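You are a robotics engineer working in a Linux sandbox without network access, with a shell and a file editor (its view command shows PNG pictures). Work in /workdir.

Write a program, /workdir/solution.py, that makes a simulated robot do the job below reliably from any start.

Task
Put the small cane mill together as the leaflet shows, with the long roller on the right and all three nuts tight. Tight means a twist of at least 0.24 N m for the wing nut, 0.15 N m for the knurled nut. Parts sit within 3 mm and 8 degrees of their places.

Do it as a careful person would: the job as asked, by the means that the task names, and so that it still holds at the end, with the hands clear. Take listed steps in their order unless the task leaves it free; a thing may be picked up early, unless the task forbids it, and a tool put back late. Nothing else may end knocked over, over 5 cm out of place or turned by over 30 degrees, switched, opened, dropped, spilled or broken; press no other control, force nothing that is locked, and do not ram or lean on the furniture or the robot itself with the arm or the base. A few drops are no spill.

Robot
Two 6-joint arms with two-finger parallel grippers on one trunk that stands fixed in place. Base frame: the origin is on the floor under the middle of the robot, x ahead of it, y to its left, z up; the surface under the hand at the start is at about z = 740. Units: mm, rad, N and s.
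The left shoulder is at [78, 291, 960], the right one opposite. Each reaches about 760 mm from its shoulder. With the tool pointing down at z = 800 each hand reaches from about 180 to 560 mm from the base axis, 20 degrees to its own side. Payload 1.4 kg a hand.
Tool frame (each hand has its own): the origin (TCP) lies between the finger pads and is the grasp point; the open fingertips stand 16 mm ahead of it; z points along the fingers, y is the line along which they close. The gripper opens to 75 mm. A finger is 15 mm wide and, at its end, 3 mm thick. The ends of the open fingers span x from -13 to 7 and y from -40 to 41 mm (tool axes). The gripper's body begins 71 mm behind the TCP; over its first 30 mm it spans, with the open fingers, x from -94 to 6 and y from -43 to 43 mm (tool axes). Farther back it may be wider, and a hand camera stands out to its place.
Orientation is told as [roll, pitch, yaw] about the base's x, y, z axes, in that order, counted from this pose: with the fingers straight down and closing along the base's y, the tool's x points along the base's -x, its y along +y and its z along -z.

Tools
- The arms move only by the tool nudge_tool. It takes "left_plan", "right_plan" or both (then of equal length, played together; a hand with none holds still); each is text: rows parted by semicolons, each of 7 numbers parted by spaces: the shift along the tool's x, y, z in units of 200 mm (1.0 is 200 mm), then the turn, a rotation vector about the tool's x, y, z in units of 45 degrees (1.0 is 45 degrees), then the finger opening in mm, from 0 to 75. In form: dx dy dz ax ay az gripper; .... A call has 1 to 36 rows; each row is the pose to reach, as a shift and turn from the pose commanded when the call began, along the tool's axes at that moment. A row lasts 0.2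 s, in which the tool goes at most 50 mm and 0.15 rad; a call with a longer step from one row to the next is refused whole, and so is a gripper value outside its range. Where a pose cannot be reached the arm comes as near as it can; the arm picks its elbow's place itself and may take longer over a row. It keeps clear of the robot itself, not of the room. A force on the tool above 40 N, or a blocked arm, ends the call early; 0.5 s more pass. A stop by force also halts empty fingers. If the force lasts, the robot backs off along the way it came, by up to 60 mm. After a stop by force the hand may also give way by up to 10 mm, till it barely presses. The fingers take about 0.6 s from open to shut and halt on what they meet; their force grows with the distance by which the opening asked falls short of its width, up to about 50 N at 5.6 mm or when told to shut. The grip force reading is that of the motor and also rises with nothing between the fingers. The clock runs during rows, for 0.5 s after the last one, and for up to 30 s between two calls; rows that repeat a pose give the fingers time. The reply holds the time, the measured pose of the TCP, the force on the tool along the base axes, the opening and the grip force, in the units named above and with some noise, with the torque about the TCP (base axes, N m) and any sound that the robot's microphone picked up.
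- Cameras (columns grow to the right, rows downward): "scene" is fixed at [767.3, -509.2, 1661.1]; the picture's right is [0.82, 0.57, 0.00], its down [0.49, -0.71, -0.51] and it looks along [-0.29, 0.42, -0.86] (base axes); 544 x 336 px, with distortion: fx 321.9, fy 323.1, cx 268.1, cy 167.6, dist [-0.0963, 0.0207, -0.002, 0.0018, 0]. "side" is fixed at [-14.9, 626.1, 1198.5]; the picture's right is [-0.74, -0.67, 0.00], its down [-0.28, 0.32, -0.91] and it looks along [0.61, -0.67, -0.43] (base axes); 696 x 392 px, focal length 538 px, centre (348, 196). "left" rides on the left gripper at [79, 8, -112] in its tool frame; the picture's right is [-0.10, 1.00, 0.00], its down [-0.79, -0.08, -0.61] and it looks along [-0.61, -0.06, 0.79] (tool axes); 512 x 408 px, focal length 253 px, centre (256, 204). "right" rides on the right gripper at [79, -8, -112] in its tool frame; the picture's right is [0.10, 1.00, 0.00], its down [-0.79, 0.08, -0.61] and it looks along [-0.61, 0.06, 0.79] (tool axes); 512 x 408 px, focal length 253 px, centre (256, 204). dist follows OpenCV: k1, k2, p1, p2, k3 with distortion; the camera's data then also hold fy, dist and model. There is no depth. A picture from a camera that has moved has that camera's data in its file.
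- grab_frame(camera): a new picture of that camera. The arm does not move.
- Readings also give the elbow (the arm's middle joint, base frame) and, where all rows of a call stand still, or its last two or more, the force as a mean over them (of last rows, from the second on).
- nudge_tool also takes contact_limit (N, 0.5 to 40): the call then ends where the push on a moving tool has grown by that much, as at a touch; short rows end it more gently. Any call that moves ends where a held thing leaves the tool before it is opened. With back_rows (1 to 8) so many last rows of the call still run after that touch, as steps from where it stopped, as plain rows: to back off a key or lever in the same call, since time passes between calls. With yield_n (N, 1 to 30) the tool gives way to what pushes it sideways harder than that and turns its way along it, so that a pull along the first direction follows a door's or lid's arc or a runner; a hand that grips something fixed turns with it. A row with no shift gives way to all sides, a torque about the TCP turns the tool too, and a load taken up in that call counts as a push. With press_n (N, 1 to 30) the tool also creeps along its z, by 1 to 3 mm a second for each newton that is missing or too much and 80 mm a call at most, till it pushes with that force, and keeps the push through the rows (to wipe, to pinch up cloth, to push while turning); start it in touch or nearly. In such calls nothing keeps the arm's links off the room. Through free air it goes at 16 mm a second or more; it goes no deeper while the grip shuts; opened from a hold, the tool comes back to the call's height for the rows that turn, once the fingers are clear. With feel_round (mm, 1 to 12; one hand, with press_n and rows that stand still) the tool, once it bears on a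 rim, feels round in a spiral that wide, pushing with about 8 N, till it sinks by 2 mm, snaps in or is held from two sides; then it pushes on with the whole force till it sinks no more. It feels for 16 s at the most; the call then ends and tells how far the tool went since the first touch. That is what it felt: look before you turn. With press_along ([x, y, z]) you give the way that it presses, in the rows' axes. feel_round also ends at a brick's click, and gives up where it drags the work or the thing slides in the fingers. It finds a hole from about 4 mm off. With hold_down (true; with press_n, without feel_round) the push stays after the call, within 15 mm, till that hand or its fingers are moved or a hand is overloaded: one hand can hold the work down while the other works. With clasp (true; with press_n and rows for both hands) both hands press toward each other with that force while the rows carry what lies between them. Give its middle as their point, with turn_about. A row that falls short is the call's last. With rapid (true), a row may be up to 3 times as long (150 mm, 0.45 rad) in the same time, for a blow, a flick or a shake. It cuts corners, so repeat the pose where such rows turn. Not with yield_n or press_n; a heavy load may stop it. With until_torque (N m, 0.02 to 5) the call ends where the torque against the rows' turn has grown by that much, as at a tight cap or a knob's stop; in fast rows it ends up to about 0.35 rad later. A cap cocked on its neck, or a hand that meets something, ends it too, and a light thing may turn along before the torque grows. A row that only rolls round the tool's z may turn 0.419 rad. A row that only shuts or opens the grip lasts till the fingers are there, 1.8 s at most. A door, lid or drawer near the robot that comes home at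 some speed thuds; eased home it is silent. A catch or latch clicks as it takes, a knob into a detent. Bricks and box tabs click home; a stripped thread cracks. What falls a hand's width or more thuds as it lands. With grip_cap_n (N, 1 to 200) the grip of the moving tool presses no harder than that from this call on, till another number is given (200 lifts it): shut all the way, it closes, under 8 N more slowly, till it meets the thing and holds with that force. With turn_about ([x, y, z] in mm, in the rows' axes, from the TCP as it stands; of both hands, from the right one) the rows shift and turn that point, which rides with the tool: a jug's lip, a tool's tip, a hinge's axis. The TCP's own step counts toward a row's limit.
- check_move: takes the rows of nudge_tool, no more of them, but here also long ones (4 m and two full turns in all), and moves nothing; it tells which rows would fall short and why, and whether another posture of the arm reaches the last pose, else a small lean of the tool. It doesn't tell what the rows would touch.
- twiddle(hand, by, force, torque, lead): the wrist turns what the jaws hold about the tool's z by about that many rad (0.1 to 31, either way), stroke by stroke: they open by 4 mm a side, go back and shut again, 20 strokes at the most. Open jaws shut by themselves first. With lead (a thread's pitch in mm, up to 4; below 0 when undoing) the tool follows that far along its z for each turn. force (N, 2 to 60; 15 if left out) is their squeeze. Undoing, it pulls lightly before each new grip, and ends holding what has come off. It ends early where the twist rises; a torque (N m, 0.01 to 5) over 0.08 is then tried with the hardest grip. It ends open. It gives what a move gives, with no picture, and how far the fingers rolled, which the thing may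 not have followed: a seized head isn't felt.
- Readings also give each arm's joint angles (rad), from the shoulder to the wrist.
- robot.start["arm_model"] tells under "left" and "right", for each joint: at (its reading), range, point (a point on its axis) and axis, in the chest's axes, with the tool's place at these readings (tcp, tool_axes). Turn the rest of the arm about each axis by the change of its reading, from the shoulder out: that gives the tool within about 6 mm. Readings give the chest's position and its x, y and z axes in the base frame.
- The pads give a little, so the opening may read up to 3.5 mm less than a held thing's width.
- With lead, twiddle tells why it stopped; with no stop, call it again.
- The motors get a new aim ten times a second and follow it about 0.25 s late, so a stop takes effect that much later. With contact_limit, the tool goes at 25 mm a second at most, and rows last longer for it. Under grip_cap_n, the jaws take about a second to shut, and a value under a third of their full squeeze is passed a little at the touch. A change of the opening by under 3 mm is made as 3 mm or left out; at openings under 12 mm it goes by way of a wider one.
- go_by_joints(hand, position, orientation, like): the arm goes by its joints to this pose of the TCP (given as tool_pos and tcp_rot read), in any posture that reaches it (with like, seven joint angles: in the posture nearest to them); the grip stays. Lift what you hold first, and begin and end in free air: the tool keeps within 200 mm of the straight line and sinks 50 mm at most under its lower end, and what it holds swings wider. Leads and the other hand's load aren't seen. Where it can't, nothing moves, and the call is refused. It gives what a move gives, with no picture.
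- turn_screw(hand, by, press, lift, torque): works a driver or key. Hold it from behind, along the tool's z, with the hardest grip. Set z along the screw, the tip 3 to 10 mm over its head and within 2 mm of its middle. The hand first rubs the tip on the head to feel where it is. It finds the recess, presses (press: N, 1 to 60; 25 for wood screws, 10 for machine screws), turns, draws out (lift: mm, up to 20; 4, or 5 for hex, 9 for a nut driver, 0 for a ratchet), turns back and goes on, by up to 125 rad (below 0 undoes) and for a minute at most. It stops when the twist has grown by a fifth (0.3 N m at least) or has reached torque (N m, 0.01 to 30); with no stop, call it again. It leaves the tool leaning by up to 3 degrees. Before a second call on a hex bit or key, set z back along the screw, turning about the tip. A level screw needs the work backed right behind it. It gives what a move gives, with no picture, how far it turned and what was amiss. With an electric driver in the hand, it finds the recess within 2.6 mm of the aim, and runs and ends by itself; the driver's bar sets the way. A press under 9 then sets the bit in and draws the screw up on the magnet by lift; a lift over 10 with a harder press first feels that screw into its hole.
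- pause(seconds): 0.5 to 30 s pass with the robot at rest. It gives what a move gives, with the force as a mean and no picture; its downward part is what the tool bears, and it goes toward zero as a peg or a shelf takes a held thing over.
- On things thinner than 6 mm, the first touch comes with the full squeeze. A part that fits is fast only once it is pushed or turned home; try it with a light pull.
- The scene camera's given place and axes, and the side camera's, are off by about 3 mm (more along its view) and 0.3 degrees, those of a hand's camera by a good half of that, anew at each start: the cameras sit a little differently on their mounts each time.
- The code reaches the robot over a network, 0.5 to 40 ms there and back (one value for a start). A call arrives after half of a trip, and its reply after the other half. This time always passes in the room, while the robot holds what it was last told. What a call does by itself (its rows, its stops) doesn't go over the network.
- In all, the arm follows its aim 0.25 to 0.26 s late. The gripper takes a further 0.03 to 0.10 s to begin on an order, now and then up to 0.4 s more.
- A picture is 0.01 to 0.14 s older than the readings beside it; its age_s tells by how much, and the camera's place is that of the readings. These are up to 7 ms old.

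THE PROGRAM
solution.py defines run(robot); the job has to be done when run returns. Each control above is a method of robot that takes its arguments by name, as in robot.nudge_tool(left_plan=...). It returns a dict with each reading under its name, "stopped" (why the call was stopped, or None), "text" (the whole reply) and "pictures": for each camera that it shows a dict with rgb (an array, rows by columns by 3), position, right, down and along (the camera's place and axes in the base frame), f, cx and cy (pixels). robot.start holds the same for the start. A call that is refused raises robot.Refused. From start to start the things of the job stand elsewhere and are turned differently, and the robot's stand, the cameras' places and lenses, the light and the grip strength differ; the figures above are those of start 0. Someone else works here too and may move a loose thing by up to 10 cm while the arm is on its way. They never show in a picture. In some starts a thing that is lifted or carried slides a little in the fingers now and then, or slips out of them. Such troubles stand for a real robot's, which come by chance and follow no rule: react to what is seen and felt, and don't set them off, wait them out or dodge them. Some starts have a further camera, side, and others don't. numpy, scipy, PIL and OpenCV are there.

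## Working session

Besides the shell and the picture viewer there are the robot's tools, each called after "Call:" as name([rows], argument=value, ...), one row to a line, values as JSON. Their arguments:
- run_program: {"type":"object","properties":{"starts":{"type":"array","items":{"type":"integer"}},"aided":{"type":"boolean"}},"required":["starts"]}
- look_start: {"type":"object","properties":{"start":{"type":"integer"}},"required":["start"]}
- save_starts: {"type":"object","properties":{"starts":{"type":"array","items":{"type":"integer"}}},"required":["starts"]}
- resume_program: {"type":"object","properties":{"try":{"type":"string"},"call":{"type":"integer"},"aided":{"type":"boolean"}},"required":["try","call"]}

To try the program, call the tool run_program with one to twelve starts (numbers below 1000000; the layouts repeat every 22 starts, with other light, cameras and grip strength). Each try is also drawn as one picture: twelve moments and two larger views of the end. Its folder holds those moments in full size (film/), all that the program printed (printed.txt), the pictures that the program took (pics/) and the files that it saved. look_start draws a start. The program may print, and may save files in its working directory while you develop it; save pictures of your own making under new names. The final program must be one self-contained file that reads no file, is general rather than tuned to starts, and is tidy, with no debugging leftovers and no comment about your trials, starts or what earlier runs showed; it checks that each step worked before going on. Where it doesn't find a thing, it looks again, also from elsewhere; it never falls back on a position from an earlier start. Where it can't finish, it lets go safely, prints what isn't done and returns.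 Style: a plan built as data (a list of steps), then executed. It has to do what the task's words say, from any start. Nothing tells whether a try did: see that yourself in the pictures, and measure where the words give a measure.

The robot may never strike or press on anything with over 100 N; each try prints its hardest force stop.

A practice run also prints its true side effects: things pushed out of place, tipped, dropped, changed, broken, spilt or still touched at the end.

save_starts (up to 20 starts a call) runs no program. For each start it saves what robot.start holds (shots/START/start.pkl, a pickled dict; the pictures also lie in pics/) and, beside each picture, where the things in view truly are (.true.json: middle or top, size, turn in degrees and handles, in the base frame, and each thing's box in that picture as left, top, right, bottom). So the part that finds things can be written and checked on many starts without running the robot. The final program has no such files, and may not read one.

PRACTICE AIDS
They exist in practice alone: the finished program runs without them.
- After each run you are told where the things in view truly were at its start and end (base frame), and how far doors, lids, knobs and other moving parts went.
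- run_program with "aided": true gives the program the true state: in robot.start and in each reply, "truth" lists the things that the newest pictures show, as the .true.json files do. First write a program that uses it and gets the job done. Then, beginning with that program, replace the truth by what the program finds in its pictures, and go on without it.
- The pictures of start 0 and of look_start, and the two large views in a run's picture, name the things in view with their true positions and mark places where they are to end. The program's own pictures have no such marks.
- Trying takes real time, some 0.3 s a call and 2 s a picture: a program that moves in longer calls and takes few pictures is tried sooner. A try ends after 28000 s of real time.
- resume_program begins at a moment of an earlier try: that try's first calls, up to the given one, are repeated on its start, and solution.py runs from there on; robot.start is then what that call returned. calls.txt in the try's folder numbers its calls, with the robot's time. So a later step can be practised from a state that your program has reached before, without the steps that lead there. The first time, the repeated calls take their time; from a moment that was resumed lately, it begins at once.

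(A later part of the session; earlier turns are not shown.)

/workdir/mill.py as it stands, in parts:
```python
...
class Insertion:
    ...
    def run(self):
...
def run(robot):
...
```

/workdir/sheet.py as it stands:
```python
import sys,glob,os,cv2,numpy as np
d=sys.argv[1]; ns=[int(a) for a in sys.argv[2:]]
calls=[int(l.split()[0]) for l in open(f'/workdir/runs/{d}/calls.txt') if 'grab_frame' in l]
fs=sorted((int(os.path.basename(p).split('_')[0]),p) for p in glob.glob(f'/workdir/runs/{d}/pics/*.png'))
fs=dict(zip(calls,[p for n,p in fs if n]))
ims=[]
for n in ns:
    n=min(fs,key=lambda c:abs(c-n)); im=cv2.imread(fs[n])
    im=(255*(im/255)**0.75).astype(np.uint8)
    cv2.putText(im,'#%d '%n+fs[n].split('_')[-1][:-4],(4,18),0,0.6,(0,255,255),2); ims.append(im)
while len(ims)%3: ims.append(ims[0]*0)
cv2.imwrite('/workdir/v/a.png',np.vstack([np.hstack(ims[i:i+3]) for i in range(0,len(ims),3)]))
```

Call:
run_program(starts=[113,92,93,94,95,96,97,98,99,100,101,102])

```text
start 113: the program ran to its end; ended at 2202 s after 1128 calls; force stops 0; side effects: none; picture: runs/082_start113/film.png
truly, at the start (base frame, mm): brass bush middle [538.0, 106.0, 750.0], turned -71.0 degrees; short roller middle [629.0, 177.0, 799.0], turned -78.0 degrees; mill gear middle [605.0, -232.0, 749.0], turned -114.0 degrees; brass bush middle [461.0, 175.0, 750.0], turned -69.0 degrees; long roller middle [643.0, 106.0, 811.0], turned -78.0 degrees; mill gear middle [618.0, -325.0, 749.0], turned -107.0 degrees; bridge plate middle [365.0, 88.0, 757.0], turned -80.0 degrees; mill crank middle [526.0, -249.0, 770.0], turned -86.0 degrees; drain strainer middle [434.0, 251.0, 755.0], turned -107.0 degrees; wing nut middle [422.0, -111.0, 750.0], turned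 -32.0 degrees; wing nut middle [423.0, -227.0, 750.0], turned 16.0 degrees; knurled nut middle [442.0, -341.0, 747.0], turned -77.0 degrees; bridge rest middle [365.0, 88.0, 746.0], turned -80.0 degrees; drilled block middle [636.0, 141.0, 751.0], turned -78.0 degrees
truly, at the end (base frame, mm): brass bush middle [535.0, -74.0, 791.0], turned -49.0 degrees; short roller middle [535.0, -27.0, 838.0], turned -101.0 degrees; mill gear middle [536.0, -27.0, 880.0], turned -93.0 degrees; brass bush middle [534.0, -26.0, 791.0], turned -92.0 degrees; long roller middle [535.0, -74.0, 850.0], turned -168.0 degrees; mill gear middle [535.0, -74.0, 879.0], turned -76.0 degrees; bridge plate middle [535.0, -50.0, 863.0], turned -90.0 degrees; mill crank middle [585.0, -61.0, 919.0], turned 15.0 degrees; drain strainer middle [476.0, -51.0, 795.0], turned -145.0 degrees; wing nut middle [535.0, 35.0, 879.0], turned -10.0 degrees; wing nut middle [535.0, -135.0, 879.0], turned 12.0 degrees; knurled nut middle [535.0, -74.0, 910.0], turned -63.0 degrees; bridge rest middle [364.0, 88.0, 746.0], turned -80.0 degrees
find the mill and its parts
put the strainer into the spout
press in the left bush
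see that the left bush is home
press in the right bush
see that the right bush is home
stand the short roller on the left
see that the short roller is upright
stand the long roller on the right
see that the long roller is upright
see that the short roller is still upright
lay the bridge plate on
put the left wing nut on
tighten the left wing nut
put the right wing nut on
tighten the right wing nut
put the left gear on
put the right gear on
put the crank on
put the knurled nut on
hold the crank and tighten the knurled nut
turn the crank as the leaflet shows it
see that every part is still in its seat
take the hands away
The mill is put together.

start 92: the program ran to its end; ended at 2095 s after 1095 calls; force stops 0; side effects: none; picture: runs/082_start92/film.png
truly, at the start (base frame, mm): brass bush middle [427.0, -4.0, 750.0], turned -93.0 degrees; short roller middle [628.0, 160.0, 799.0], turned -60.0 degrees; mill gear middle [708.0, -191.0, 749.0], turned -82.0 degrees; brass bush middle [520.0, 128.0, 750.0], turned -102.0 degrees; long roller middle [664.0, 97.0, 811.0], turned -60.0 degrees; mill gear middle [624.0, -318.0, 749.0], turned -90.0 degrees; bridge plate middle [401.0, 178.0, 757.0], turned -115.0 degrees; mill crank middle [530.0, -259.0, 770.0], turned -91.0 degrees; drain strainer middle [544.0, 234.0, 755.0], turned -95.0 degrees; wing nut middle [472.0, -211.0, 750.0], turned -9.0 degrees; wing nut middle [413.0, -324.0, 750.0], turned 16.0 degrees; knurled nut middle [434.0, -379.0, 747.0], turned -122.0 degrees; bridge rest middle [401.0, 178.0, 746.0], turned -115.0 degrees
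truly, at the end (base frame, mm): brass bush middle [534.0, -26.0, 791.0], turned -29.0 degrees; short roller middle [535.0, -26.0, 838.0], turned -13.0 degrees; mill gear middle [534.0, -74.0, 879.0], turned -75.0 degrees; brass bush middle [534.0, -74.0, 791.0], turned -117.0 degrees; long roller middle [534.0, -74.0, 851.0], turned -75.0 degrees; mill gear middle [535.0, -26.0, 879.0], turned -5.0 degrees; bridge plate middle [534.0, -50.0, 863.0], turned -90.0 degrees; mill crank middle [584.0, -60.0, 919.0], turned 16.0 degrees; drain strainer middle [476.0, -50.0, 795.0], turned -132.0 degrees; wing nut middle [535.0, 35.0, 879.0], turned -8.0 degrees; wing nut middle [535.0, -135.0, 879.0], turned 17.0 degrees; knurled nut middle [534.0, -74.0, 910.0], turned -156.0 degrees; bridge rest middle [401.0, 178.0, 746.0], turned -115.0 degrees
find the mill and its parts
put the strainer into the spout
press in the left bush
see that the left bush is home
press in the right bush
see that the right bush is home
stand the short roller on the left
see that the short roller is upright
stand the long roller on the right
see that the long roller is upright
see that the short roller is still upright
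lay the bridge plate on
put the left wing nut on
tighten the left wing nut
put the right wing nut on
tighten the right wing nut
put the left gear on
put the right gear on
put the crank on
put the knurled nut on
hold the crank and tighten the knurled nut
turn the crank as the leaflet shows it
see that every part is still in its seat
take the hands away
The mill is put together.

start 93: the program ran to its end; ended at 2225 s after 1160 calls; force stops 0; side effects: none; picture: runs/082_start93/film.png
truly, at the start (base frame, mm): brass bush middle [507.0, 160.0, 750.0], turned -77.0 degrees; short roller middle [625.0, 173.0, 799.0], turned -77.0 degrees; mill gear middle [643.0, -114.0, 749.0], turned -77.0 degrees; brass bush middle [553.0, 117.0, 750.0], turned -103.0 degrees; long roller middle [642.0, 103.0, 811.0], turned -77.0 degrees; mill gear middle [552.0, -383.0, 749.0], turned -97.0 degrees; bridge plate middle [425.0, 149.0, 757.0], turned -107.0 degrees; mill crank middle [632.0, -243.0, 770.0], turned -75.0 degrees; drain strainer middle [528.0, 283.0, 755.0], turned -72.0 degrees; wing nut middle [386.0, -231.0, 750.0], turned -25.0 degrees; wing nut middle [460.0, -226.0, 750.0], turned -16.0 degrees; knurled nut middle [386.0, -313.0, 747.0], turned -102.0 degrees; bridge rest middle [425.0, 149.0, 746.0], turned -107.0 degrees; drilled block middle [634.0, 138.0, 751.0], turned -77.0 degrees
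truly, at the end (base frame, mm): brass bush middle [535.0, -26.0, 791.0], turned -42.0 degrees; short roller middle [536.0, -27.0, 838.0], turned -101.0 degrees; mill gear middle [535.0, -74.0, 879.0], turned -78.0 degrees; brass bush middle [535.0, -74.0, 791.0], turned -131.0 degrees; long roller middle [534.0, -74.0, 850.0], turned -168.0 degrees; mill gear middle [536.0, -27.0, 880.0], turned -3.0 degrees; bridge plate middle [535.0, -51.0, 863.0], turned -90.0 degrees; mill crank middle [584.0, -60.0, 919.0], turned 16.0 degrees; drain strainer middle [476.0, -50.0, 795.0], turned -121.0 degrees; wing nut middle [535.0, -135.0, 879.0], turned 17.0 degrees; wing nut middle [535.0, 35.0, 879.0], turned -11.0 degrees; knurled nut middle [534.0, -74.0, 910.0], turned 148.0 degrees; bridge rest middle [424.0, 150.0, 746.0], turned -107.0 degrees
find the mill and its parts
put the strainer into the spout
press in the left bush
see that the left bush is home
press in the right bush
see that the right bush is home
stand the short roller on the left
see that the short roller is upright
stand the long roller on the right
see that the long roller is upright
see that the short roller is still upright
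lay the bridge plate on
put the left wing nut on
tighten the left wing nut
put the right wing nut on
tighten the right wing nut
put the left gear on
put the right gear on
put the crank on
put the knurled nut on
hold the crank and tighten the knurled nut
  the fingers miss the knurled nut
hold the crank and tighten the knurled nut
turn the crank as the leaflet shows it
see that every part is still in its seat
take the hands away
The mill is put together.

start 94: the program ran to its end; ended at 2125 s after 1107 calls; force stops 0; side effects: none; picture: runs/082_start94/film.png
truly, at the start (base frame, mm): brass bush middle [442.0, -98.0, 750.0], turned -115.0 degrees; short roller middle [635.0, 142.0, 799.0], turned -94.0 degrees; mill gear middle [623.0, -323.0, 749.0], turned -75.0 degrees; brass bush middle [456.0, -15.0, 750.0], turned -76.0 degrees; long roller middle [630.0, 70.0, 811.0], turned -94.0 degrees; mill gear middle [660.0, -454.0, 749.0], turned -91.0 degrees; bridge plate middle [480.0, 123.0, 757.0], turned -95.0 degrees; mill crank middle [542.0, -381.0, 770.0], turned -80.0 degrees; drain strainer middle [561.0, 141.0, 755.0], turned -100.0 degrees; wing nut middle [393.0, -267.0, 750.0], turned -41.0 degrees; wing nut middle [481.0, -361.0, 750.0], turned 21.0 degrees; knurled nut middle [412.0, -384.0, 747.0], turned -58.0 degrees; bridge rest middle [480.0, 123.0, 746.0], turned -95.0 degrees
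truly, at the end (base frame, mm): brass bush middle [535.0, -174.0, 791.0], turned -127.0 degrees; short roller middle [535.0, -127.0, 838.0], turned -102.0 degrees; mill gear middle [535.0, -127.0, 880.0], turned -5.0 degrees; brass bush middle [535.0, -126.0, 791.0], turned -49.0 degrees; long roller middle [534.0, -175.0, 850.0], turned -167.0 degrees; mill gear middle [534.0, -174.0, 879.0], turned -76.0 degrees; bridge plate middle [535.0, -150.0, 863.0], turned -90.0 degrees; mill crank middle [584.0, -162.0, 919.0], turned 15.0 degrees; drain strainer middle [476.0, -150.0, 795.0], turned -137.0 degrees; wing nut middle [535.0, -235.0, 879.0], turned 17.0 degrees; wing nut middle [535.0, -65.0, 879.0], turned -11.0 degrees; knurled nut middle [534.0, -175.0, 910.0], turned -36.0 degrees; bridge rest middle [480.0, 123.0, 746.0], turned -95.0 degrees
find the mill and its parts
put the strainer into the spout
press in the left bush
see that the left bush is home
press in the right bush
see that the right bush is home
stand the short roller on the left
see that the short roller is upright
stand the long roller on the right
see that the long roller is upright
see that the short roller is still upright
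lay the bridge plate on
put the left wing nut on
tighten the left wing nut
put the right wing nut on
tighten the right wing nut
put the left gear on
put the right gear on
put the crank on
put the knurled nut on
hold the crank and tighten the knurled nut
turn the crank as the leaflet shows it
see that every part is still in its seat
take the hands away
The mill is put together.

start 95: the program ran to its end; ended at 2195 s after 1085 calls; force stops 0; side effects: none; picture: runs/082_start95/film.png
truly, at the start (base frame, mm): brass bush middle [544.0, 131.0, 750.0], turned -57.0 degrees; short roller middle [629.0, 204.0, 799.0], turned -75.0 degrees; mill gear middle [641.0, -182.0, 749.0], turned -60.0 degrees; brass bush middle [479.0, 209.0, 750.0], turned -91.0 degrees; long roller middle [647.0, 135.0, 811.0], turned -75.0 degrees; mill gear middle [639.0, -360.0, 749.0], turned -75.0 degrees; bridge plate middle [370.0, 81.0, 757.0], turned -106.0 degrees; mill crank middle [412.0, -293.0, 770.0], turned -92.0 degrees; drain strainer middle [484.0, 157.0, 755.0], turned -107.0 degrees; wing nut middle [344.0, -105.0, 750.0], turned -52.0 degrees; wing nut middle [416.0, -184.0, 750.0], turned -2.0 degrees; knurled nut middle [572.0, -264.0, 747.0], turned -68.0 degrees; bridge rest middle [370.0, 81.0, 746.0], turned -106.0 degrees; drilled block middle [638.0, 169.0, 751.0], turned -75.0 degrees
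truly, at the end (base frame, mm): brass bush middle [534.0, -74.0, 791.0], turned -87.0 degrees; short roller middle [536.0, -26.0, 838.0], turned -105.0 degrees; mill gear middle [534.0, -74.0, 879.0], turned -78.0 degrees; brass bush middle [535.0, -26.0, 791.0], turned -52.0 degrees; long roller middle [534.0, -74.0, 851.0], turned -167.0 degrees; mill gear middle [536.0, -25.0, 880.0], turned -7.0 degrees; bridge plate middle [535.0, -50.0, 863.0], turned -90.0 degrees; mill crank middle [584.0, -60.0, 919.0], turned 16.0 degrees; drain strainer middle [476.0, -51.0, 795.0], turned -103.0 degrees; wing nut middle [535.0, 35.0, 879.0], turned -9.0 degrees; wing nut middle [535.0, -135.0, 879.0], turned 14.0 degrees; knurled nut middle [535.0, -74.0, 910.0], turned -162.0 degrees; bridge rest middle [370.0, 81.0, 746.0], turned -106.0 degrees
find the mill and its parts
put the strainer into the spout
press in the left bush
see that the left bush is home
press in the right bush
see that the right bush is home
stand the short roller on the left
see that the short roller is upright
stand the long roller on the right
see that the long roller is upright
see that the short roller is still upright
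lay the bridge plate on
put the left wing nut on
tighten the left wing nut
put the right wing nut on
tighten the right wing nut
put the left gear on
put the right gear on
put the crank on
put the knurled nut on
hold the crank and tighten the knurled nut
  the fingers miss the knurled nut
hold the crank and tighten the knurled nut
turn the crank as the leaflet shows it
see that every part is still in its seat
take the hands away
The mill is put together.

start 96: the program ran to its end; ended at 2092 s after 1034 calls; force stops 0; side effects: none; picture: runs/082_start96/film.png
truly, at the start (base frame, mm): brass bush middle [424.0, -8.0, 750.0], turned -123.0 degrees; short roller middle [627.0, 150.0, 799.0], turned -56.0 degrees; mill gear middle [679.0, -143.0, 749.0], turned -56.0 degrees; brass bush middle [522.0, 146.0, 750.0], turned -82.0 degrees; long roller middle [667.0, 90.0, 811.0], turned -56.0 degrees; mill gear middle [640.0, -309.0, 749.0], turned -112.0 degrees; bridge plate middle [432.0, 165.0, 757.0], turned -112.0 degrees; mill crank middle [572.0, -299.0, 770.0], turned -95.0 degrees; drain strainer middle [529.0, 251.0, 755.0], turned -121.0 degrees; wing nut middle [395.0, -119.0, 750.0], turned -8.0 degrees; wing nut middle [512.0, -343.0, 750.0], turned 0.0 degrees; knurled nut middle [412.0, -352.0, 747.0], turned -106.0 degrees; bridge rest middle [432.0, 165.0, 746.0], turned -112.0 degrees; drilled block middle [647.0, 120.0, 751.0], turned -56.0 degrees
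truly, at the end (base frame, mm): brass bush middle [535.0, -26.0, 791.0], turned -88.0 degrees; short roller middle [535.0, -26.0, 838.0], turned -11.0 degrees; mill gear middle [535.0, -74.0, 879.0], turned -77.0 degrees; brass bush middle [535.0, -74.0, 791.0], turned -97.0 degrees; long roller middle [535.0, -74.0, 850.0], turned -77.0 degrees; mill gear middle [536.0, -26.0, 880.0], turned -3.0 degrees; bridge plate middle [535.0, -50.0, 863.0], turned -90.0 degrees; mill crank middle [584.0, -60.0, 919.0], turned 16.0 degrees; drain strainer middle [476.0, -50.0, 795.0], turned -151.0 degrees; wing nut middle [535.0, 35.0, 879.0], turned -11.0 degrees; wing nut middle [535.0, -135.0, 879.0], turned 12.0 degrees; knurled nut middle [535.0, -74.0, 910.0], turned -171.0 degrees; bridge rest middle [432.0, 165.0, 746.0], turned -112.0 degrees
find the mill and its parts
put the strainer into the spout
press in the left bush
see that the left bush is home
press in the right bush
see that the right bush is home
stand the short roller on the left
see that the short roller is upright
stand the long roller on the right
see that the long roller is upright
see that the short roller is still upright
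lay the bridge plate on
put the left wing nut on
tighten the left wing nut
put the right wing nut on
tighten the right wing nut
put the left gear on
put the right gear on
put the crank on
put the knurled nut on
hold the crank and tighten the knurled nut
turn the crank as the leaflet shows it
see that every part is still in its seat
take the hands away
The mill is put together.

start 97: the program ran to its end; ended at 2021 s after 1123 calls; force stops 0; side effects: none; picture: runs/082_start97/film.png
truly, at the start (base frame, mm): brass bush middle [501.0, 167.0, 750.0], turned -113.0 degrees; short roller middle [626.0, 132.0, 799.0], turned -68.0 degrees; mill gear middle [641.0, -236.0, 749.0], turned -83.0 degrees; brass bush middle [549.0, 197.0, 750.0], turned -105.0 degrees; long roller middle [653.0, 65.0, 811.0], turned -68.0 degrees; mill gear middle [654.0, -356.0, 749.0], turned -84.0 degrees; bridge plate middle [370.0, 147.0, 757.0], turned -73.0 degrees; mill crank middle [558.0, -250.0, 770.0], turned -108.0 degrees; drain strainer middle [449.0, 283.0, 755.0], turned -96.0 degrees; wing nut middle [433.0, -151.0, 750.0], turned -46.0 degrees; wing nut middle [475.0, -275.0, 750.0], turned 9.0 degrees; knurled nut middle [410.0, -250.0, 747.0], turned -89.0 degrees; bridge rest middle [370.0, 147.0, 746.0], turned -73.0 degrees; drilled block middle [639.0, 99.0, 751.0], turned -68.0 degrees
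truly, at the end (base frame, mm): brass bush middle [535.0, -74.0, 791.0], turned -146.0 degrees; short roller middle [535.0, -26.0, 838.0], turned -105.0 degrees; mill gear middle [535.0, -26.0, 880.0], turned -7.0 degrees; brass bush middle [534.0, -26.0, 791.0], turned -84.0 degrees; long roller middle [535.0, -74.0, 850.0], turned -75.0 degrees; mill gear middle [534.0, -74.0, 879.0], turned -74.0 degrees; bridge plate middle [535.0, -50.0, 863.0], turned -90.0 degrees; mill crank middle [584.0, -59.0, 919.0], turned 18.0 degrees; drain strainer middle [476.0, -50.0, 795.0], turned -135.0 degrees; wing nut middle [535.0, 35.0, 879.0], turned -9.0 degrees; wing nut middle [535.0, -135.0, 879.0], turned 19.0 degrees; knurled nut middle [535.0, -74.0, 910.0], turned -99.0 degrees; bridge rest middle [370.0, 147.0, 746.0], turned -73.0 degrees
find the mill and its parts
put the strainer into the spout
press in the left bush
see that the left bush is home
press in the right bush
see that the right bush is home
stand the short roller on the left
see that the short roller is upright
stand the long roller on the right
see that the long roller is upright
see that the short roller is still upright
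lay the bridge plate on
put the left wing nut on
tighten the left wing nut
put the right wing nut on
tighten the right wing nut
put the left gear on
put the right gear on
put the crank on
put the knurled nut on
hold the crank and tighten the knurled nut
turn the crank as the leaflet shows it
see that every part is still in its seat
take the hands away
The mill is put together.

start 98: the program ran to its end; ended at 2324 s after 1208 calls; force stops 0; side effects: none; picture: runs/082_start98/film.png
truly, at the start (base frame, mm): brass bush middle [463.0, 134.0, 750.0], turned -80.0 degrees; short roller middle [673.0, 154.0, 799.0], turned -112.0 degrees; mill gear middle [642.0, -208.0, 749.0], turned -59.0 degrees; brass bush middle [523.0, 170.0, 750.0], turned -95.0 degrees; long roller middle [646.0, 87.0, 811.0], turned -112.0 degrees; mill gear middle [611.0, -348.0, 749.0], turned -59.0 degrees; bridge plate middle [382.0, 93.0, 757.0], turned -85.0 degrees; mill crank middle [527.0, -312.0, 770.0], turned -84.0 degrees; drain strainer middle [466.0, 204.0, 755.0], turned -64.0 degrees; wing nut middle [427.0, -128.0, 750.0], turned 12.0 degrees; wing nut middle [427.0, -261.0, 750.0], turned -19.0 degrees; knurled nut middle [445.0, -367.0, 747.0], turned -106.0 degrees
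truly, at the end (base frame, mm): brass bush middle [535.0, -26.0, 791.0], turned -80.0 degrees; short roller middle [535.0, -26.0, 838.0], turned -103.0 degrees; mill gear middle [535.0, -26.0, 879.0], turned -5.0 degrees; brass bush middle [535.0, -75.0, 791.0], turned -138.0 degrees; long roller middle [534.0, -75.0, 850.0], turned -168.0 degrees; mill gear middle [534.0, -74.0, 879.0], turned 15.0 degrees; bridge plate middle [535.0, -51.0, 863.0], turned -90.0 degrees; mill crank middle [584.0, -61.0, 919.0], turned 16.0 degrees; drain strainer middle [476.0, -51.0, 795.0], turned -89.0 degrees; wing nut middle [535.0, 35.0, 879.0], turned -11.0 degrees; wing nut middle [535.0, -135.0, 879.0], turned 18.0 degrees; knurled nut middle [534.0, -75.0, 910.0], turned -79.0 degrees; bridge rest middle [381.0, 93.0, 746.0], turned -85.0 degrees
find the mill and its parts
put the strainer into the spout
  the strainer is not where it was
put the strainer into the spout
press in the left bush
see that the left bush is home
press in the right bush
see that the right bush is home
stand the short roller on the left
see that the short roller is upright
stand the long roller on the right
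  the left arm was stopped: stopped in row 10 (left hand): the held thing left the tool; the commanded pose is now the measured one
stand the long roller on the right
see that the long roller is upright
see that the short roller is still upright
lay the bridge plate on
put the left wing nut on
tighten the left wing nut
put the right wing nut on
tighten the right wing nut
put the left gear on
  the right arm was stopped: stopped in row 7 (right hand): the held thing left the tool; the commanded pose is now the measured one
put the left gear on
put the right gear on
  the right arm was stopped: stopped in row 6 (right hand): the held thing left the tool; the commanded pose is now the measured one
put the right gear on
put the crank on
put the knurled nut on
hold the crank and tighten the knurled nut
turn the crank as the leaflet shows it
see that every part is still in its seat
take the hands away
The mill is put together.

start 99: the program ran to its end; ended at 2171 s after 1097 calls; force stops 0; side effects: none; picture: runs/082_start99/film.png
truly, at the start (base frame, mm): brass bush middle [521.0, 132.0, 750.0], turned -102.0 degrees; short roller middle [621.0, 151.0, 799.0], turned -64.0 degrees; mill gear middle [643.0, -142.0, 749.0], turned -77.0 degrees; brass bush middle [513.0, 203.0, 750.0], turned -87.0 degrees; long roller middle [652.0, 86.0, 811.0], turned -64.0 degrees; mill gear middle [617.0, -282.0, 749.0], turned -89.0 degrees; bridge plate middle [439.0, 195.0, 757.0], turned -80.0 degrees; mill crank middle [525.0, -280.0, 770.0], turned -92.0 degrees; drain strainer middle [518.0, 283.0, 755.0], turned -83.0 degrees; wing nut middle [377.0, -159.0, 750.0], turned -40.0 degrees; wing nut middle [452.0, -311.0, 750.0], turned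 1.0 degrees; knurled nut middle [377.0, -297.0, 747.0], turned -89.0 degrees; bridge rest middle [439.0, 195.0, 746.0], turned -80.0 degrees; drilled block middle [637.0, 118.0, 751.0], turned -64.0 degrees
truly, at the end (base frame, mm): brass bush middle [535.0, -26.0, 791.0], turned -115.0 degrees; short roller middle [535.0, -27.0, 838.0], turned -105.0 degrees; mill gear middle [534.0, -75.0, 879.0], turned -165.0 degrees; brass bush middle [535.0, -74.0, 791.0], turned -102.0 degrees; long roller middle [534.0, -74.0, 850.0], turned -75.0 degrees; mill gear middle [535.0, -27.0, 880.0], turned -7.0 degrees; bridge plate middle [535.0, -50.0, 863.0], turned -90.0 degrees; mill crank middle [584.0, -60.0, 919.0], turned 16.0 degrees; drain strainer middle [476.0, -51.0, 795.0], turned -134.0 degrees; wing nut middle [535.0, 35.0, 879.0], turned -11.0 degrees; wing nut middle [535.0, -135.0, 879.0], turned 18.0 degrees; knurled nut middle [534.0, -74.0, 910.0], turned -92.0 degrees; bridge rest middle [439.0, 195.0, 746.0], turned -80.0 degrees
find the mill and its parts
put the strainer into the spout
press in the left bush
see that the left bush is home
press in the right bush
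see that the right bush is home
stand the short roller on the left
see that the short roller is upright
stand the long roller on the right
see that the long roller is upright
see that the short roller is still upright
lay the bridge plate on
put the left wing nut on
tighten the left wing nut
put the right wing nut on
  the wing nut is not where it was
put the right wing nut on
tighten the right wing nut
put the left gear on
put the right gear on
put the crank on
put the knurled nut on
hold the crank and tighten the knurled nut
turn the crank as the leaflet shows it
see that every part is still in its seat
take the hands away
The mill is put together.

start 100: the program ran to its end; ended at 2116 s after 1046 calls; force stops 0; side effects: none; picture: runs/082_start100/film.png
truly, at the start (base frame, mm): brass bush middle [549.0, 111.0, 750.0], turned -97.0 degrees; short roller middle [650.0, 208.0, 799.0], turned -83.0 degrees; mill gear middle [652.0, -118.0, 749.0], turned -119.0 degrees; brass bush middle [539.0, 195.0, 750.0], turned -123.0 degrees; long roller middle [660.0, 137.0, 811.0], turned -83.0 degrees; mill gear middle [672.0, -240.0, 749.0], turned -90.0 degrees; bridge plate middle [451.0, 89.0, 757.0], turned -109.0 degrees; mill crank middle [577.0, -299.0, 770.0], turned -117.0 degrees; drain strainer middle [567.0, 281.0, 755.0], turned -79.0 degrees; wing nut middle [413.0, -109.0, 750.0], turned 13.0 degrees; wing nut middle [431.0, -271.0, 750.0], turned 22.0 degrees; knurled nut middle [364.0, -273.0, 747.0], turned -113.0 degrees; bridge rest middle [451.0, 89.0, 746.0], turned -109.0 degrees; drilled block middle [655.0, 173.0, 751.0], turned -83.0 degrees
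truly, at the end (base frame, mm): brass bush middle [535.0, -74.0, 791.0], turned -86.0 degrees; short roller middle [535.0, -26.0, 838.0], turned -102.0 degrees; mill gear middle [535.0, -75.0, 879.0], turned -167.0 degrees; brass bush middle [535.0, -26.0, 791.0], turned -99.0 degrees; long roller middle [534.0, -74.0, 850.0], turned -166.0 degrees; mill gear middle [535.0, -26.0, 879.0], turned -4.0 degrees; bridge plate middle [534.0, -50.0, 863.0], turned -90.0 degrees; mill crank middle [584.0, -60.0, 919.0], turned 16.0 degrees; drain strainer middle [476.0, -50.0, 795.0], turned -124.0 degrees; wing nut middle [535.0, 35.0, 879.0], turned -13.0 degrees; wing nut middle [535.0, -135.0, 879.0], turned 17.0 degrees; knurled nut middle [534.0, -74.0, 910.0], turned -175.0 degrees; bridge rest middle [451.0, 88.0, 746.0], turned -109.0 degrees
find the mill and its parts
put the strainer into the spout
press in the left bush
  the bush is not where it was
press in the left bush
see that the left bush is home
press in the right bush
see that the right bush is home
stand the short roller on the left
see that the short roller is upright
stand the long roller on the right
see that the long roller is upright
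see that the short roller is still upright
lay the bridge plate on
put the left wing nut on
tighten the left wing nut
put the right wing nut on
tighten the right wing nut
put the left gear on
put the right gear on
put the crank on
put the knurled nut on
hold the crank and tighten the knurled nut
turn the crank as the leaflet shows it
see that every part is still in its seat
take the hands away
The mill is put together.

start 101: the program ran to its end; ended at 2414 s after 1214 calls; force stops 0; side effects: none; picture: runs/082_start101/film.png
truly, at the start (base frame, mm): brass bush middle [446.0, 38.0, 750.0], turned -80.0 degrees; short roller middle [642.0, 185.0, 799.0], turned -89.0 degrees; mill gear middle [690.0, -216.0, 749.0], turned -97.0 degrees; brass bush middle [524.0, 130.0, 750.0], turned -59.0 degrees; long roller middle [644.0, 113.0, 811.0], turned -89.0 degrees; mill gear middle [611.0, -370.0, 749.0], turned -59.0 degrees; bridge plate middle [409.0, 192.0, 757.0], turned -92.0 degrees; mill crank middle [409.0, -159.0, 770.0], turned -72.0 degrees; drain strainer middle [478.0, 234.0, 755.0], turned -95.0 degrees; wing nut middle [531.0, -267.0, 750.0], turned -1.0 degrees; wing nut middle [342.0, -248.0, 750.0], turned 46.0 degrees; knurled nut middle [421.0, -385.0, 747.0], turned -71.0 degrees; bridge rest middle [409.0, 192.0, 746.0], turned -92.0 degrees; drilled block middle [643.0, 149.0, 751.0], turned -89.0 degrees
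truly, at the end (base frame, mm): brass bush middle [534.0, -26.0, 791.0], turned -32.0 degrees; short roller middle [535.0, -26.0, 838.0], turned -104.0 degrees; mill gear middle [534.0, -75.0, 879.0], turned -76.0 degrees; brass bush middle [534.0, -74.0, 791.0], turned 66.0 degrees; long roller middle [534.0, -74.0, 850.0], turned -167.0 degrees; mill gear middle [535.0, -26.0, 880.0], turned -6.0 degrees; bridge plate middle [534.0, -50.0, 863.0], turned -90.0 degrees; mill crank middle [583.0, -60.0, 919.0], turned 17.0 degrees; drain strainer middle [475.0, -50.0, 795.0], turned -121.0 degrees; wing nut middle [535.0, -135.0, 879.0], turned 16.0 degrees; wing nut middle [535.0, 35.0, 879.0], turned -10.0 degrees; knurled nut middle [534.0, -74.0, 910.0], turned -139.0 degrees; bridge rest middle [410.0, 192.0, 746.0], turned -92.0 degrees
find the mill and its parts
put the strainer into the spout
press in the left bush
see that the left bush is home
press in the right bush
  the left arm was stopped: stopped in row 5 (left hand): the held thing left the tool; the commanded pose is now the measured one
press in the right bush
  the fingers shut to 24 mm on the bush
press in the right bush
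see that the right bush is home
stand the short roller on the left
see that the short roller is upright
stand the long roller on the right
see that the long roller is upright
see that the short roller is still upright
lay the bridge plate on
put the left wing nut on
  the wing nut is not where it was
put the left wing nut on
tighten the left wing nut
put the right wing nut on
tighten the right wing nut
put the left gear on
put the right gear on
put the crank on
put the knurled nut on
hold the crank and tighten the knurled nut
turn the crank as the leaflet shows it
see that every part is still in its seat
take the hands away
The mill is put together.

start 102: the program ran to its end; ended at 2282 s after 1216 calls; force stops 0; side effects: none; picture: runs/082_start102/film.png
truly, at the start (base frame, mm): brass bush middle [482.0, 122.0, 750.0], turned -105.0 degrees; short roller middle [621.0, 215.0, 799.0], turned -81.0 degrees; mill gear middle [618.0, -230.0, 749.0], turned -93.0 degrees; brass bush middle [516.0, 188.0, 750.0], turned -69.0 degrees; long roller middle [632.0, 144.0, 811.0], turned -81.0 degrees; mill gear middle [636.0, -341.0, 749.0], turned -91.0 degrees; bridge plate middle [389.0, 147.0, 757.0], turned -61.0 degrees; mill crank middle [544.0, -273.0, 770.0], turned -82.0 degrees; drain strainer middle [535.0, 263.0, 755.0], turned -110.0 degrees; wing nut middle [367.0, -139.0, 750.0], turned 3.0 degrees; wing nut middle [348.0, -260.0, 750.0], turned 1.0 degrees; knurled nut middle [483.0, -371.0, 747.0], turned -60.0 degrees; bridge rest middle [389.0, 147.0, 746.0], turned -61.0 degrees; cane mill leaflet middle [801.0, -160.0, 873.0], turned -87.0 degrees; drilled block middle [627.0, 179.0, 751.0], turned -81.0 degrees
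truly, at the end (base frame, mm): brass bush middle [535.0, -26.0, 791.0], turned -103.0 degrees; short roller middle [536.0, -26.0, 838.0], turned -103.0 degrees; mill gear middle [536.0, -26.0, 879.0], turned -6.0 degrees; brass bush middle [535.0, -74.0, 791.0], turned -92.0 degrees; long roller middle [535.0, -74.0, 851.0], turned -164.0 degrees; mill gear middle [535.0, -74.0, 880.0], turned -75.0 degrees; bridge plate middle [535.0, -51.0, 863.0], turned 90.0 degrees; mill crank middle [585.0, -60.0, 919.0], turned 16.0 degrees; drain strainer middle [476.0, -51.0, 795.0], turned -143.0 degrees; wing nut middle [535.0, 35.0, 879.0], turned -17.0 degrees; wing nut middle [535.0, -135.0, 879.0], turned 15.0 degrees; knurled nut middle [535.0, -74.0, 910.0], turned -45.0 degrees; bridge rest middle [389.0, 147.0, 746.0], turned -61.0 degrees
find the mill and its parts
put the strainer into the spout
press in the left bush
see that the left bush is home
press in the right bush
see that the right bush is home
stand the short roller on the left
see that the short roller is upright
stand the long roller on the right
see that the long roller is upright
see that the short roller is still upright
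lay the bridge plate on
put the left wing nut on
tighten the left wing nut
put the right wing nut on
  the wing nut is not where it was
put the right wing nut on
  the wing nut is not where it was
put the right wing nut on
tighten the right wing nut
put the left gear on
put the right gear on
put the crank on
put the knurled nut on
hold the crank and tighten the knurled nut
turn the crank as the leaflet shows it
see that every part is still in its seat
take the hands away
The mill is put together.
```

```bash
cd /workdir && cmp solution.py old/mill082.py && echo same; sed -n "$(grep -n '^SETTLING' mill.py | cut -d: -f1),$(grep -n '^def hold_crank' mill.py | cut -d: -f1)p" mill.py; for s in 93 95; do awk '$2>1640 {printf "%s%s ", $1,substr($4,1,2); if($4=="go_by_joints") printf "(%d) ",$2}' runs/082_start$s/calls.txt | sed -E 's/[0-9]+nu /./g; s/[0-9]+ch /c/g'; echo; echo; done
```

```text
same
SETTLING = {'wing nut': 1.5, 'knurled nut': 3}
CRANK_PLAY = [0.5, 0.5, 0.5, 0.02, 0.06, 0.12]


class Spanner:
    """Turns a nut with the fingers, stroke by stroke."""

    def __init__(self, world, seat):
        self.world, self.seat, self.nut, self.gape = world, seat, world.fitted[seat], NUT_GAPE[seat.kind]
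        arms = [arm for arm in world.arms if arm is not world.steadying]
        self.arm, self.first, self.last, self.tilt = plan_sweep(world, seat, arms)
        self.start, self.firm = self.first, True

    def hold(self, heading, rise=0):
        return shifted(nut_hold(self.world, self.seat, heading, self.tilt), rise * UP)

    def look(self):
        self.world.belief.loosen(self.nut.slot, [0.1, 0.1, 0.6, 0.003, 0.003, 0])
        confirm(self.world, self.arm, self.nut, False)

    def come(self):
        """Brings the open fingers over the nut."""
        park(self.world, self.arm.partner)
        travel(self.world, self.arm, self.hold(self.first, 42), self.gape)
        self.look()
        self.choose_start(True)
        self.arm.glide(self.hold(self.start, 18))

    def choose_start(self, square):
        """Where asked to, the fingers meet a wing nut squarely: at its hub or, less firmly, at the tips of its wings."""
        self.start, self.firm = self.first, True
        if square and self.nut.kind == 'wing nut':
            hub = self.first + 8 * DEG - (self.first + 14 * DEG - yaw_of(self.nut.pose)) % np.pi
            self.firm = hub > self.last + 25 * DEG
            self.start = min(self.first, hub if self.firm else hub + 102 * DEG)

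    def back(self, snug=False):
        """Opens the fingers and turns them back round the nut; they would glance off a snug nut's wings if askew."""
        arm, heading = self.arm, heading_of(self.arm.pose)
        arm.release(self.gape)
        if snug:
            self.look()
        self.choose_start(snug)
        headings = np.linspace(heading, self.start, int(abs(self.start - heading) / 0.13) + 2)
        arm.follow([arm.posture(self.hold(each, 8)) for each in headings])

    def take(self, look):
        """Shuts the fingers on the nut, at the beginning of a stroke."""
        for tolerance in (3, 3, 3.5, 4, 4, 4.5, 5):
            self.arm.ease(self.hold(self.start))
            if look:
                self.look()
            if np.linalg.norm(self.arm.position - self.hold(self.start)[:3, 3]) < tolerance:
                self.arm.send([self.arm.aim] * 2, 0)
                if self.arm.opening > 10:
                    return
                self.arm.set_grip(self.gape)
                look = True
        raise Trouble(f'the fingers miss the {self.nut.kind}')

    def turn(self, start, angles, **options):
        """Turns the nut from one angle to another, counted from this pose of the tool; tells whether it was stopped."""
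        if self.world.steadying and self.world.steadying.opening < KNOB_GRIPS[0].width - 5:
            raise Trouble('the crank has slipped out of the fingers')
        before, centre = heading_of(self.arm.pose), apply(self.world.mill.pose, self.seat.place)
        steps = np.linspace(*angles, int(abs(angles[1] - angles[0]) / 0.13) + 2)
        stop = self.arm.drag([swung(start, centre, angle) for angle in steps], 2.5, **options)
        turned = wrap(heading_of(self.arm.pose) - before)
        self.nut.local = self.nut.local @ flat_pose(z=PITCH * turned / (2 * np.pi), yaw=turned)
        return bool(stop)

    def runs_free(self):
        """One quick stroke; tells whether the nut still turned easily."""
        start = self.arm.pose
        return not self.turn(start, (0, self.last - heading_of(start)), until_torque=0.3) and self.arm.moment[2] < SNUG

    def draw_up(self, torque):
        """Turns on in small steps until the torque is reached or the stroke is over; returns the last torque felt.

        If the fingers begin to slide off, the nut counts as snug and no more.
        """
        start, width, felt = self.arm.pose, self.arm.opening, SNUG
        angles = np.arange(0, self.last - heading_of(start), -7 * DEG)
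        for step in itertools.takewhile(lambda _: felt < torque, zip(angles, angles[1:])):
            if self.turn(start, step) or self.arm.opening < max(10, width - SETTLING[self.nut.kind]):
                return SNUG
            felt = self.arm.moment[2]
        return felt

    def leave(self):
        self.look()
        self.arm.lift(30)


def tighten(world, seat, torque):
    """Runs a nut down its thread and draws it up until the wrist reads this torque, and again in a new grip if that is firm."""
    spanner, proofs = Spanner(world, seat), 0
    spanner.come()
    snug = world.on_mill(spanner.nut)[2, 3] < seat.tight + SEATED
    for stroke in range(int(70 / (spanner.first - spanner.last))):
        spanner.take(stroke % 5 == 0)
        if not snug and spanner.runs_free():
            proofs = 0
        else:
            felt = spanner.draw_up(torque)
            snug, proofs = felt > FREE or not snug, (proofs + (felt >= torque)) * (felt > FREE)
        spanner.back(snug)
        if proofs > spanner.firm:
            break
    else:
        raise Trouble(f'the {seat.kind} does not get tight')
    spanner.leave()
    if world.on_mill(spanner.nut)[2, 3] > seat.tight + SEATED:
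        raise Trouble(f'the {seat.kind} is stuck above its seat')


def hold_crank(world, seat, nut_seat):
...875gr 876gr ..879gr 880gr c.883go (1655) c.886gr ..889gr .891gr ..c.896gr ..899gr .901gr ..904go (1691) 905go (1692) ..908gr ......................................947gr .........................973gr .975gr .................................1009gr .1011gr .1013gr .1015gr ............c.1030go (2015) ...c.1036go (2029) c.1039gr ..1042gr .1044gr ..c.1049gr ..1052gr .1054gr .1056gr .1058gr .............................1088go (2124) 1089go (2125) .1091gr .....................1113gr ..........1124gr ..1127gr ...1131gr .1133gr ....c.1140go (2199) c.1143gr .1145gr .1147gr .1149gr .1151gr ...1155gr 1156gr .c.1160go (2224) 

.840gr 841gr c.844go (1649) c.847gr ..850gr .852gr ..c.857gr ..860gr .........................886gr ............................c.917go (1849) ..c.922go (1861) c.925gr ..928gr ..c.933gr ..936gr .938gr .940gr .942gr .........................968gr ............981go (2012) 982go (2013) ......989gr ..........................1016gr ............1029go (2109) 1030go (2110) ......1037gr .....1043gr .1045gr ...c.1051go (2145) c.1054gr .1056gr .1058gr .1060gr .1062gr ...1066gr 1067gr .c.1071go (2170) c.1074gr 1075gr c.1078go (2182) c.1081gr 1082gr c.1085go (2194) 
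```

```bash
cd /workdir && python3 - <<'E'
import subprocess,cv2,numpy as np
def sh(d,*n):
    subprocess.run(['python3','sheet.py',d,*map(str,n)]); return cv2.imread('v/a.png')
a=sh('082_start93',975,1009,1015,1039,1058,1133); b=sh('082_start95',860,886,942)
cv2.imwrite('v/s93.png',np.vstack([a,b]))
E
sed -n 1005,1030p runs/082_start93/calls.txt | awk '{printf "%s:%.1f%s ",$1,$2-p,substr($4,1,1); p=$2}'; echo; sed -n 880,917p runs/082_start95/calls.txt | awk '{printf "%s:%.1f%s ",$1,$2-p,substr($4,1,1); p=$2}'; echo; grep -n "    def ease" -A32 mill.py; grep -n "    def drag" -A22 mill.py
```

```text
1005:1954.6n 1006:1.7n 1007:4.7n 1008:2.9n 1009:0.0g 1010:3.2n 1011:0.0g 1012:3.1n 1013:0.0g 1014:3.1n 1015:0.0g 1016:1.3n 1017:5.7n 1018:1.8n 1019:4.9n 1020:2.9n 1021:2.9n 1022:3.0n 1023:2.9n 1024:2.9n 1025:2.9n 1026:3.0n 1027:1.5n 1028:0.3c 1029:5.4n 1030:0.7g 
880:1740.8n 881:1.2n 882:5.1n 883:1.7n 884:4.4n 885:3.0n 886:0.0g 887:1.8n 888:6.4n 889:1.7n 890:4.8n 891:2.9n 892:3.0n 893:3.1n 894:3.0n 895:1.1n 896:5.4n 897:1.7n 898:4.6n 899:2.9n 900:2.9n 901:3.0n 902:2.9n 903:1.2n 904:5.9n 905:1.8n 906:4.5n 907:3.0n 908:2.9n 909:3.0n 910:3.0n 911:3.0n 912:2.9n 913:2.9n 914:1.6n 915:0.4c 916:4.9n 917:0.8g 
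1020:    def ease(self, goal):
1021-        """Comes down on a true pose precisely: from a little above, every joint always turning the same way."""
1022-        q = self.posture(goal)
1023-        q = q + self.FLEX * (self.lead(q, 0) - q)
1024-        back = self.RUN_UP.copy()
1025-        J = self.linkage.jacobian(q, goal[:3, 3])[:2]
1026-        back[4] *= -np.sign(J[:, 4] @ J[:, 0])
1027-        way = -np.sign(back)
1028-        start = [self.lead(each, np.sign(q + back - self.q)) for each in np.linspace(self.q, q + back, 3)[1:]]
1029-        final = [self.lead(q + share * back, way) + self.trail for share in np.linspace(1, 0, 5)]
1030-        self.move(start + start[-1:] + final + final[-1:] * 3 + [self.lead(q, 0)])
1031-        self.adapt(q)
1032-
1033-    def adapt(self, q):
1034-        """Learns from how far an easing missed this posture how the joints trail and what the load weighs."""
1035-        self.doubt[:6, :6] += np.eye(6) * min(0.003, 0.0009 + 0.005 * np.linalg.norm(q - self.eased_at)) ** 2
1036-        causes = np.c_[np.eye(6), self.effort(UP)]
1037-        gain = self.doubt @ causes.T @ np.linalg.inv(causes @ self.doubt @ causes.T + 0.003 ** 2 * np.eye(6))
1038-        miss = q - self.q
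1039-        change = gain @ miss / max(1, abs(miss).max() / 0.012)
1040-        self.trail, self.weight = np.clip(self.trail + change[:6], -0.02, 0.02), self.weight + change[6]
1041-        self.doubt, self.eased_at = self.doubt - gain @ causes @ self.doubt, q
1042-
1043-    def set_grip(self, opening):
1044-        self.move([self.aim] * 2, opening)
1045-
1046-    def release(self, opening):
1047-        """Goes slack, so that nothing is flicked away, and opens the fingers."""
1048-        slack = self.slack()
1049-        if self.send([(self.aim + slack) / 2, *[slack] * 4], [self.grip] * 3 + [opening] * 2):
1050-            self.set_grip(opening)
1051-
1052-
964:    def drag(self, poses, push=0, **options):
965-        """Goes from the first true pose through the others and stays tense; tells why it was stopped."""
966-        aims = self.leads([self.posture(T) for T in poses], push)
967-        return self.send(aims + aims[-1:], **options)
968-
969-    def line(self, start, goal, pace):
970-        """Postures along the straight way between two true poses, this many millimetres apart."""
971-        step = difference(start, goal)
972-        count = int(max(np.linalg.norm(step[:3]), 280 * np.linalg.norm(step[3:])) / pace) + 2
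973-        return [self.posture(between(start, goal, share)) for share in np.linspace(0, 1, count + 1)[1:]]
974-
975-    def glide(self, goal, pace=6):
976-        self.follow(self.line(self.pose, goal, pace))
977-
978-    def lift(self, height):
979-        """Goes straight up by at least about this much."""
980-        goal, sag = shifted(self.pose, height * UP), 0
981-        for _ in range(3):
982-            self.glide(shifted(goal, sag * UP), 4)
983-            sag += goal[2, 3] - self.position[2]
984-            if goal[2, 3] - self.position[2] < 6:
985-                return
986-        raise Trouble(f'the {self.side} hand does not come up')
```

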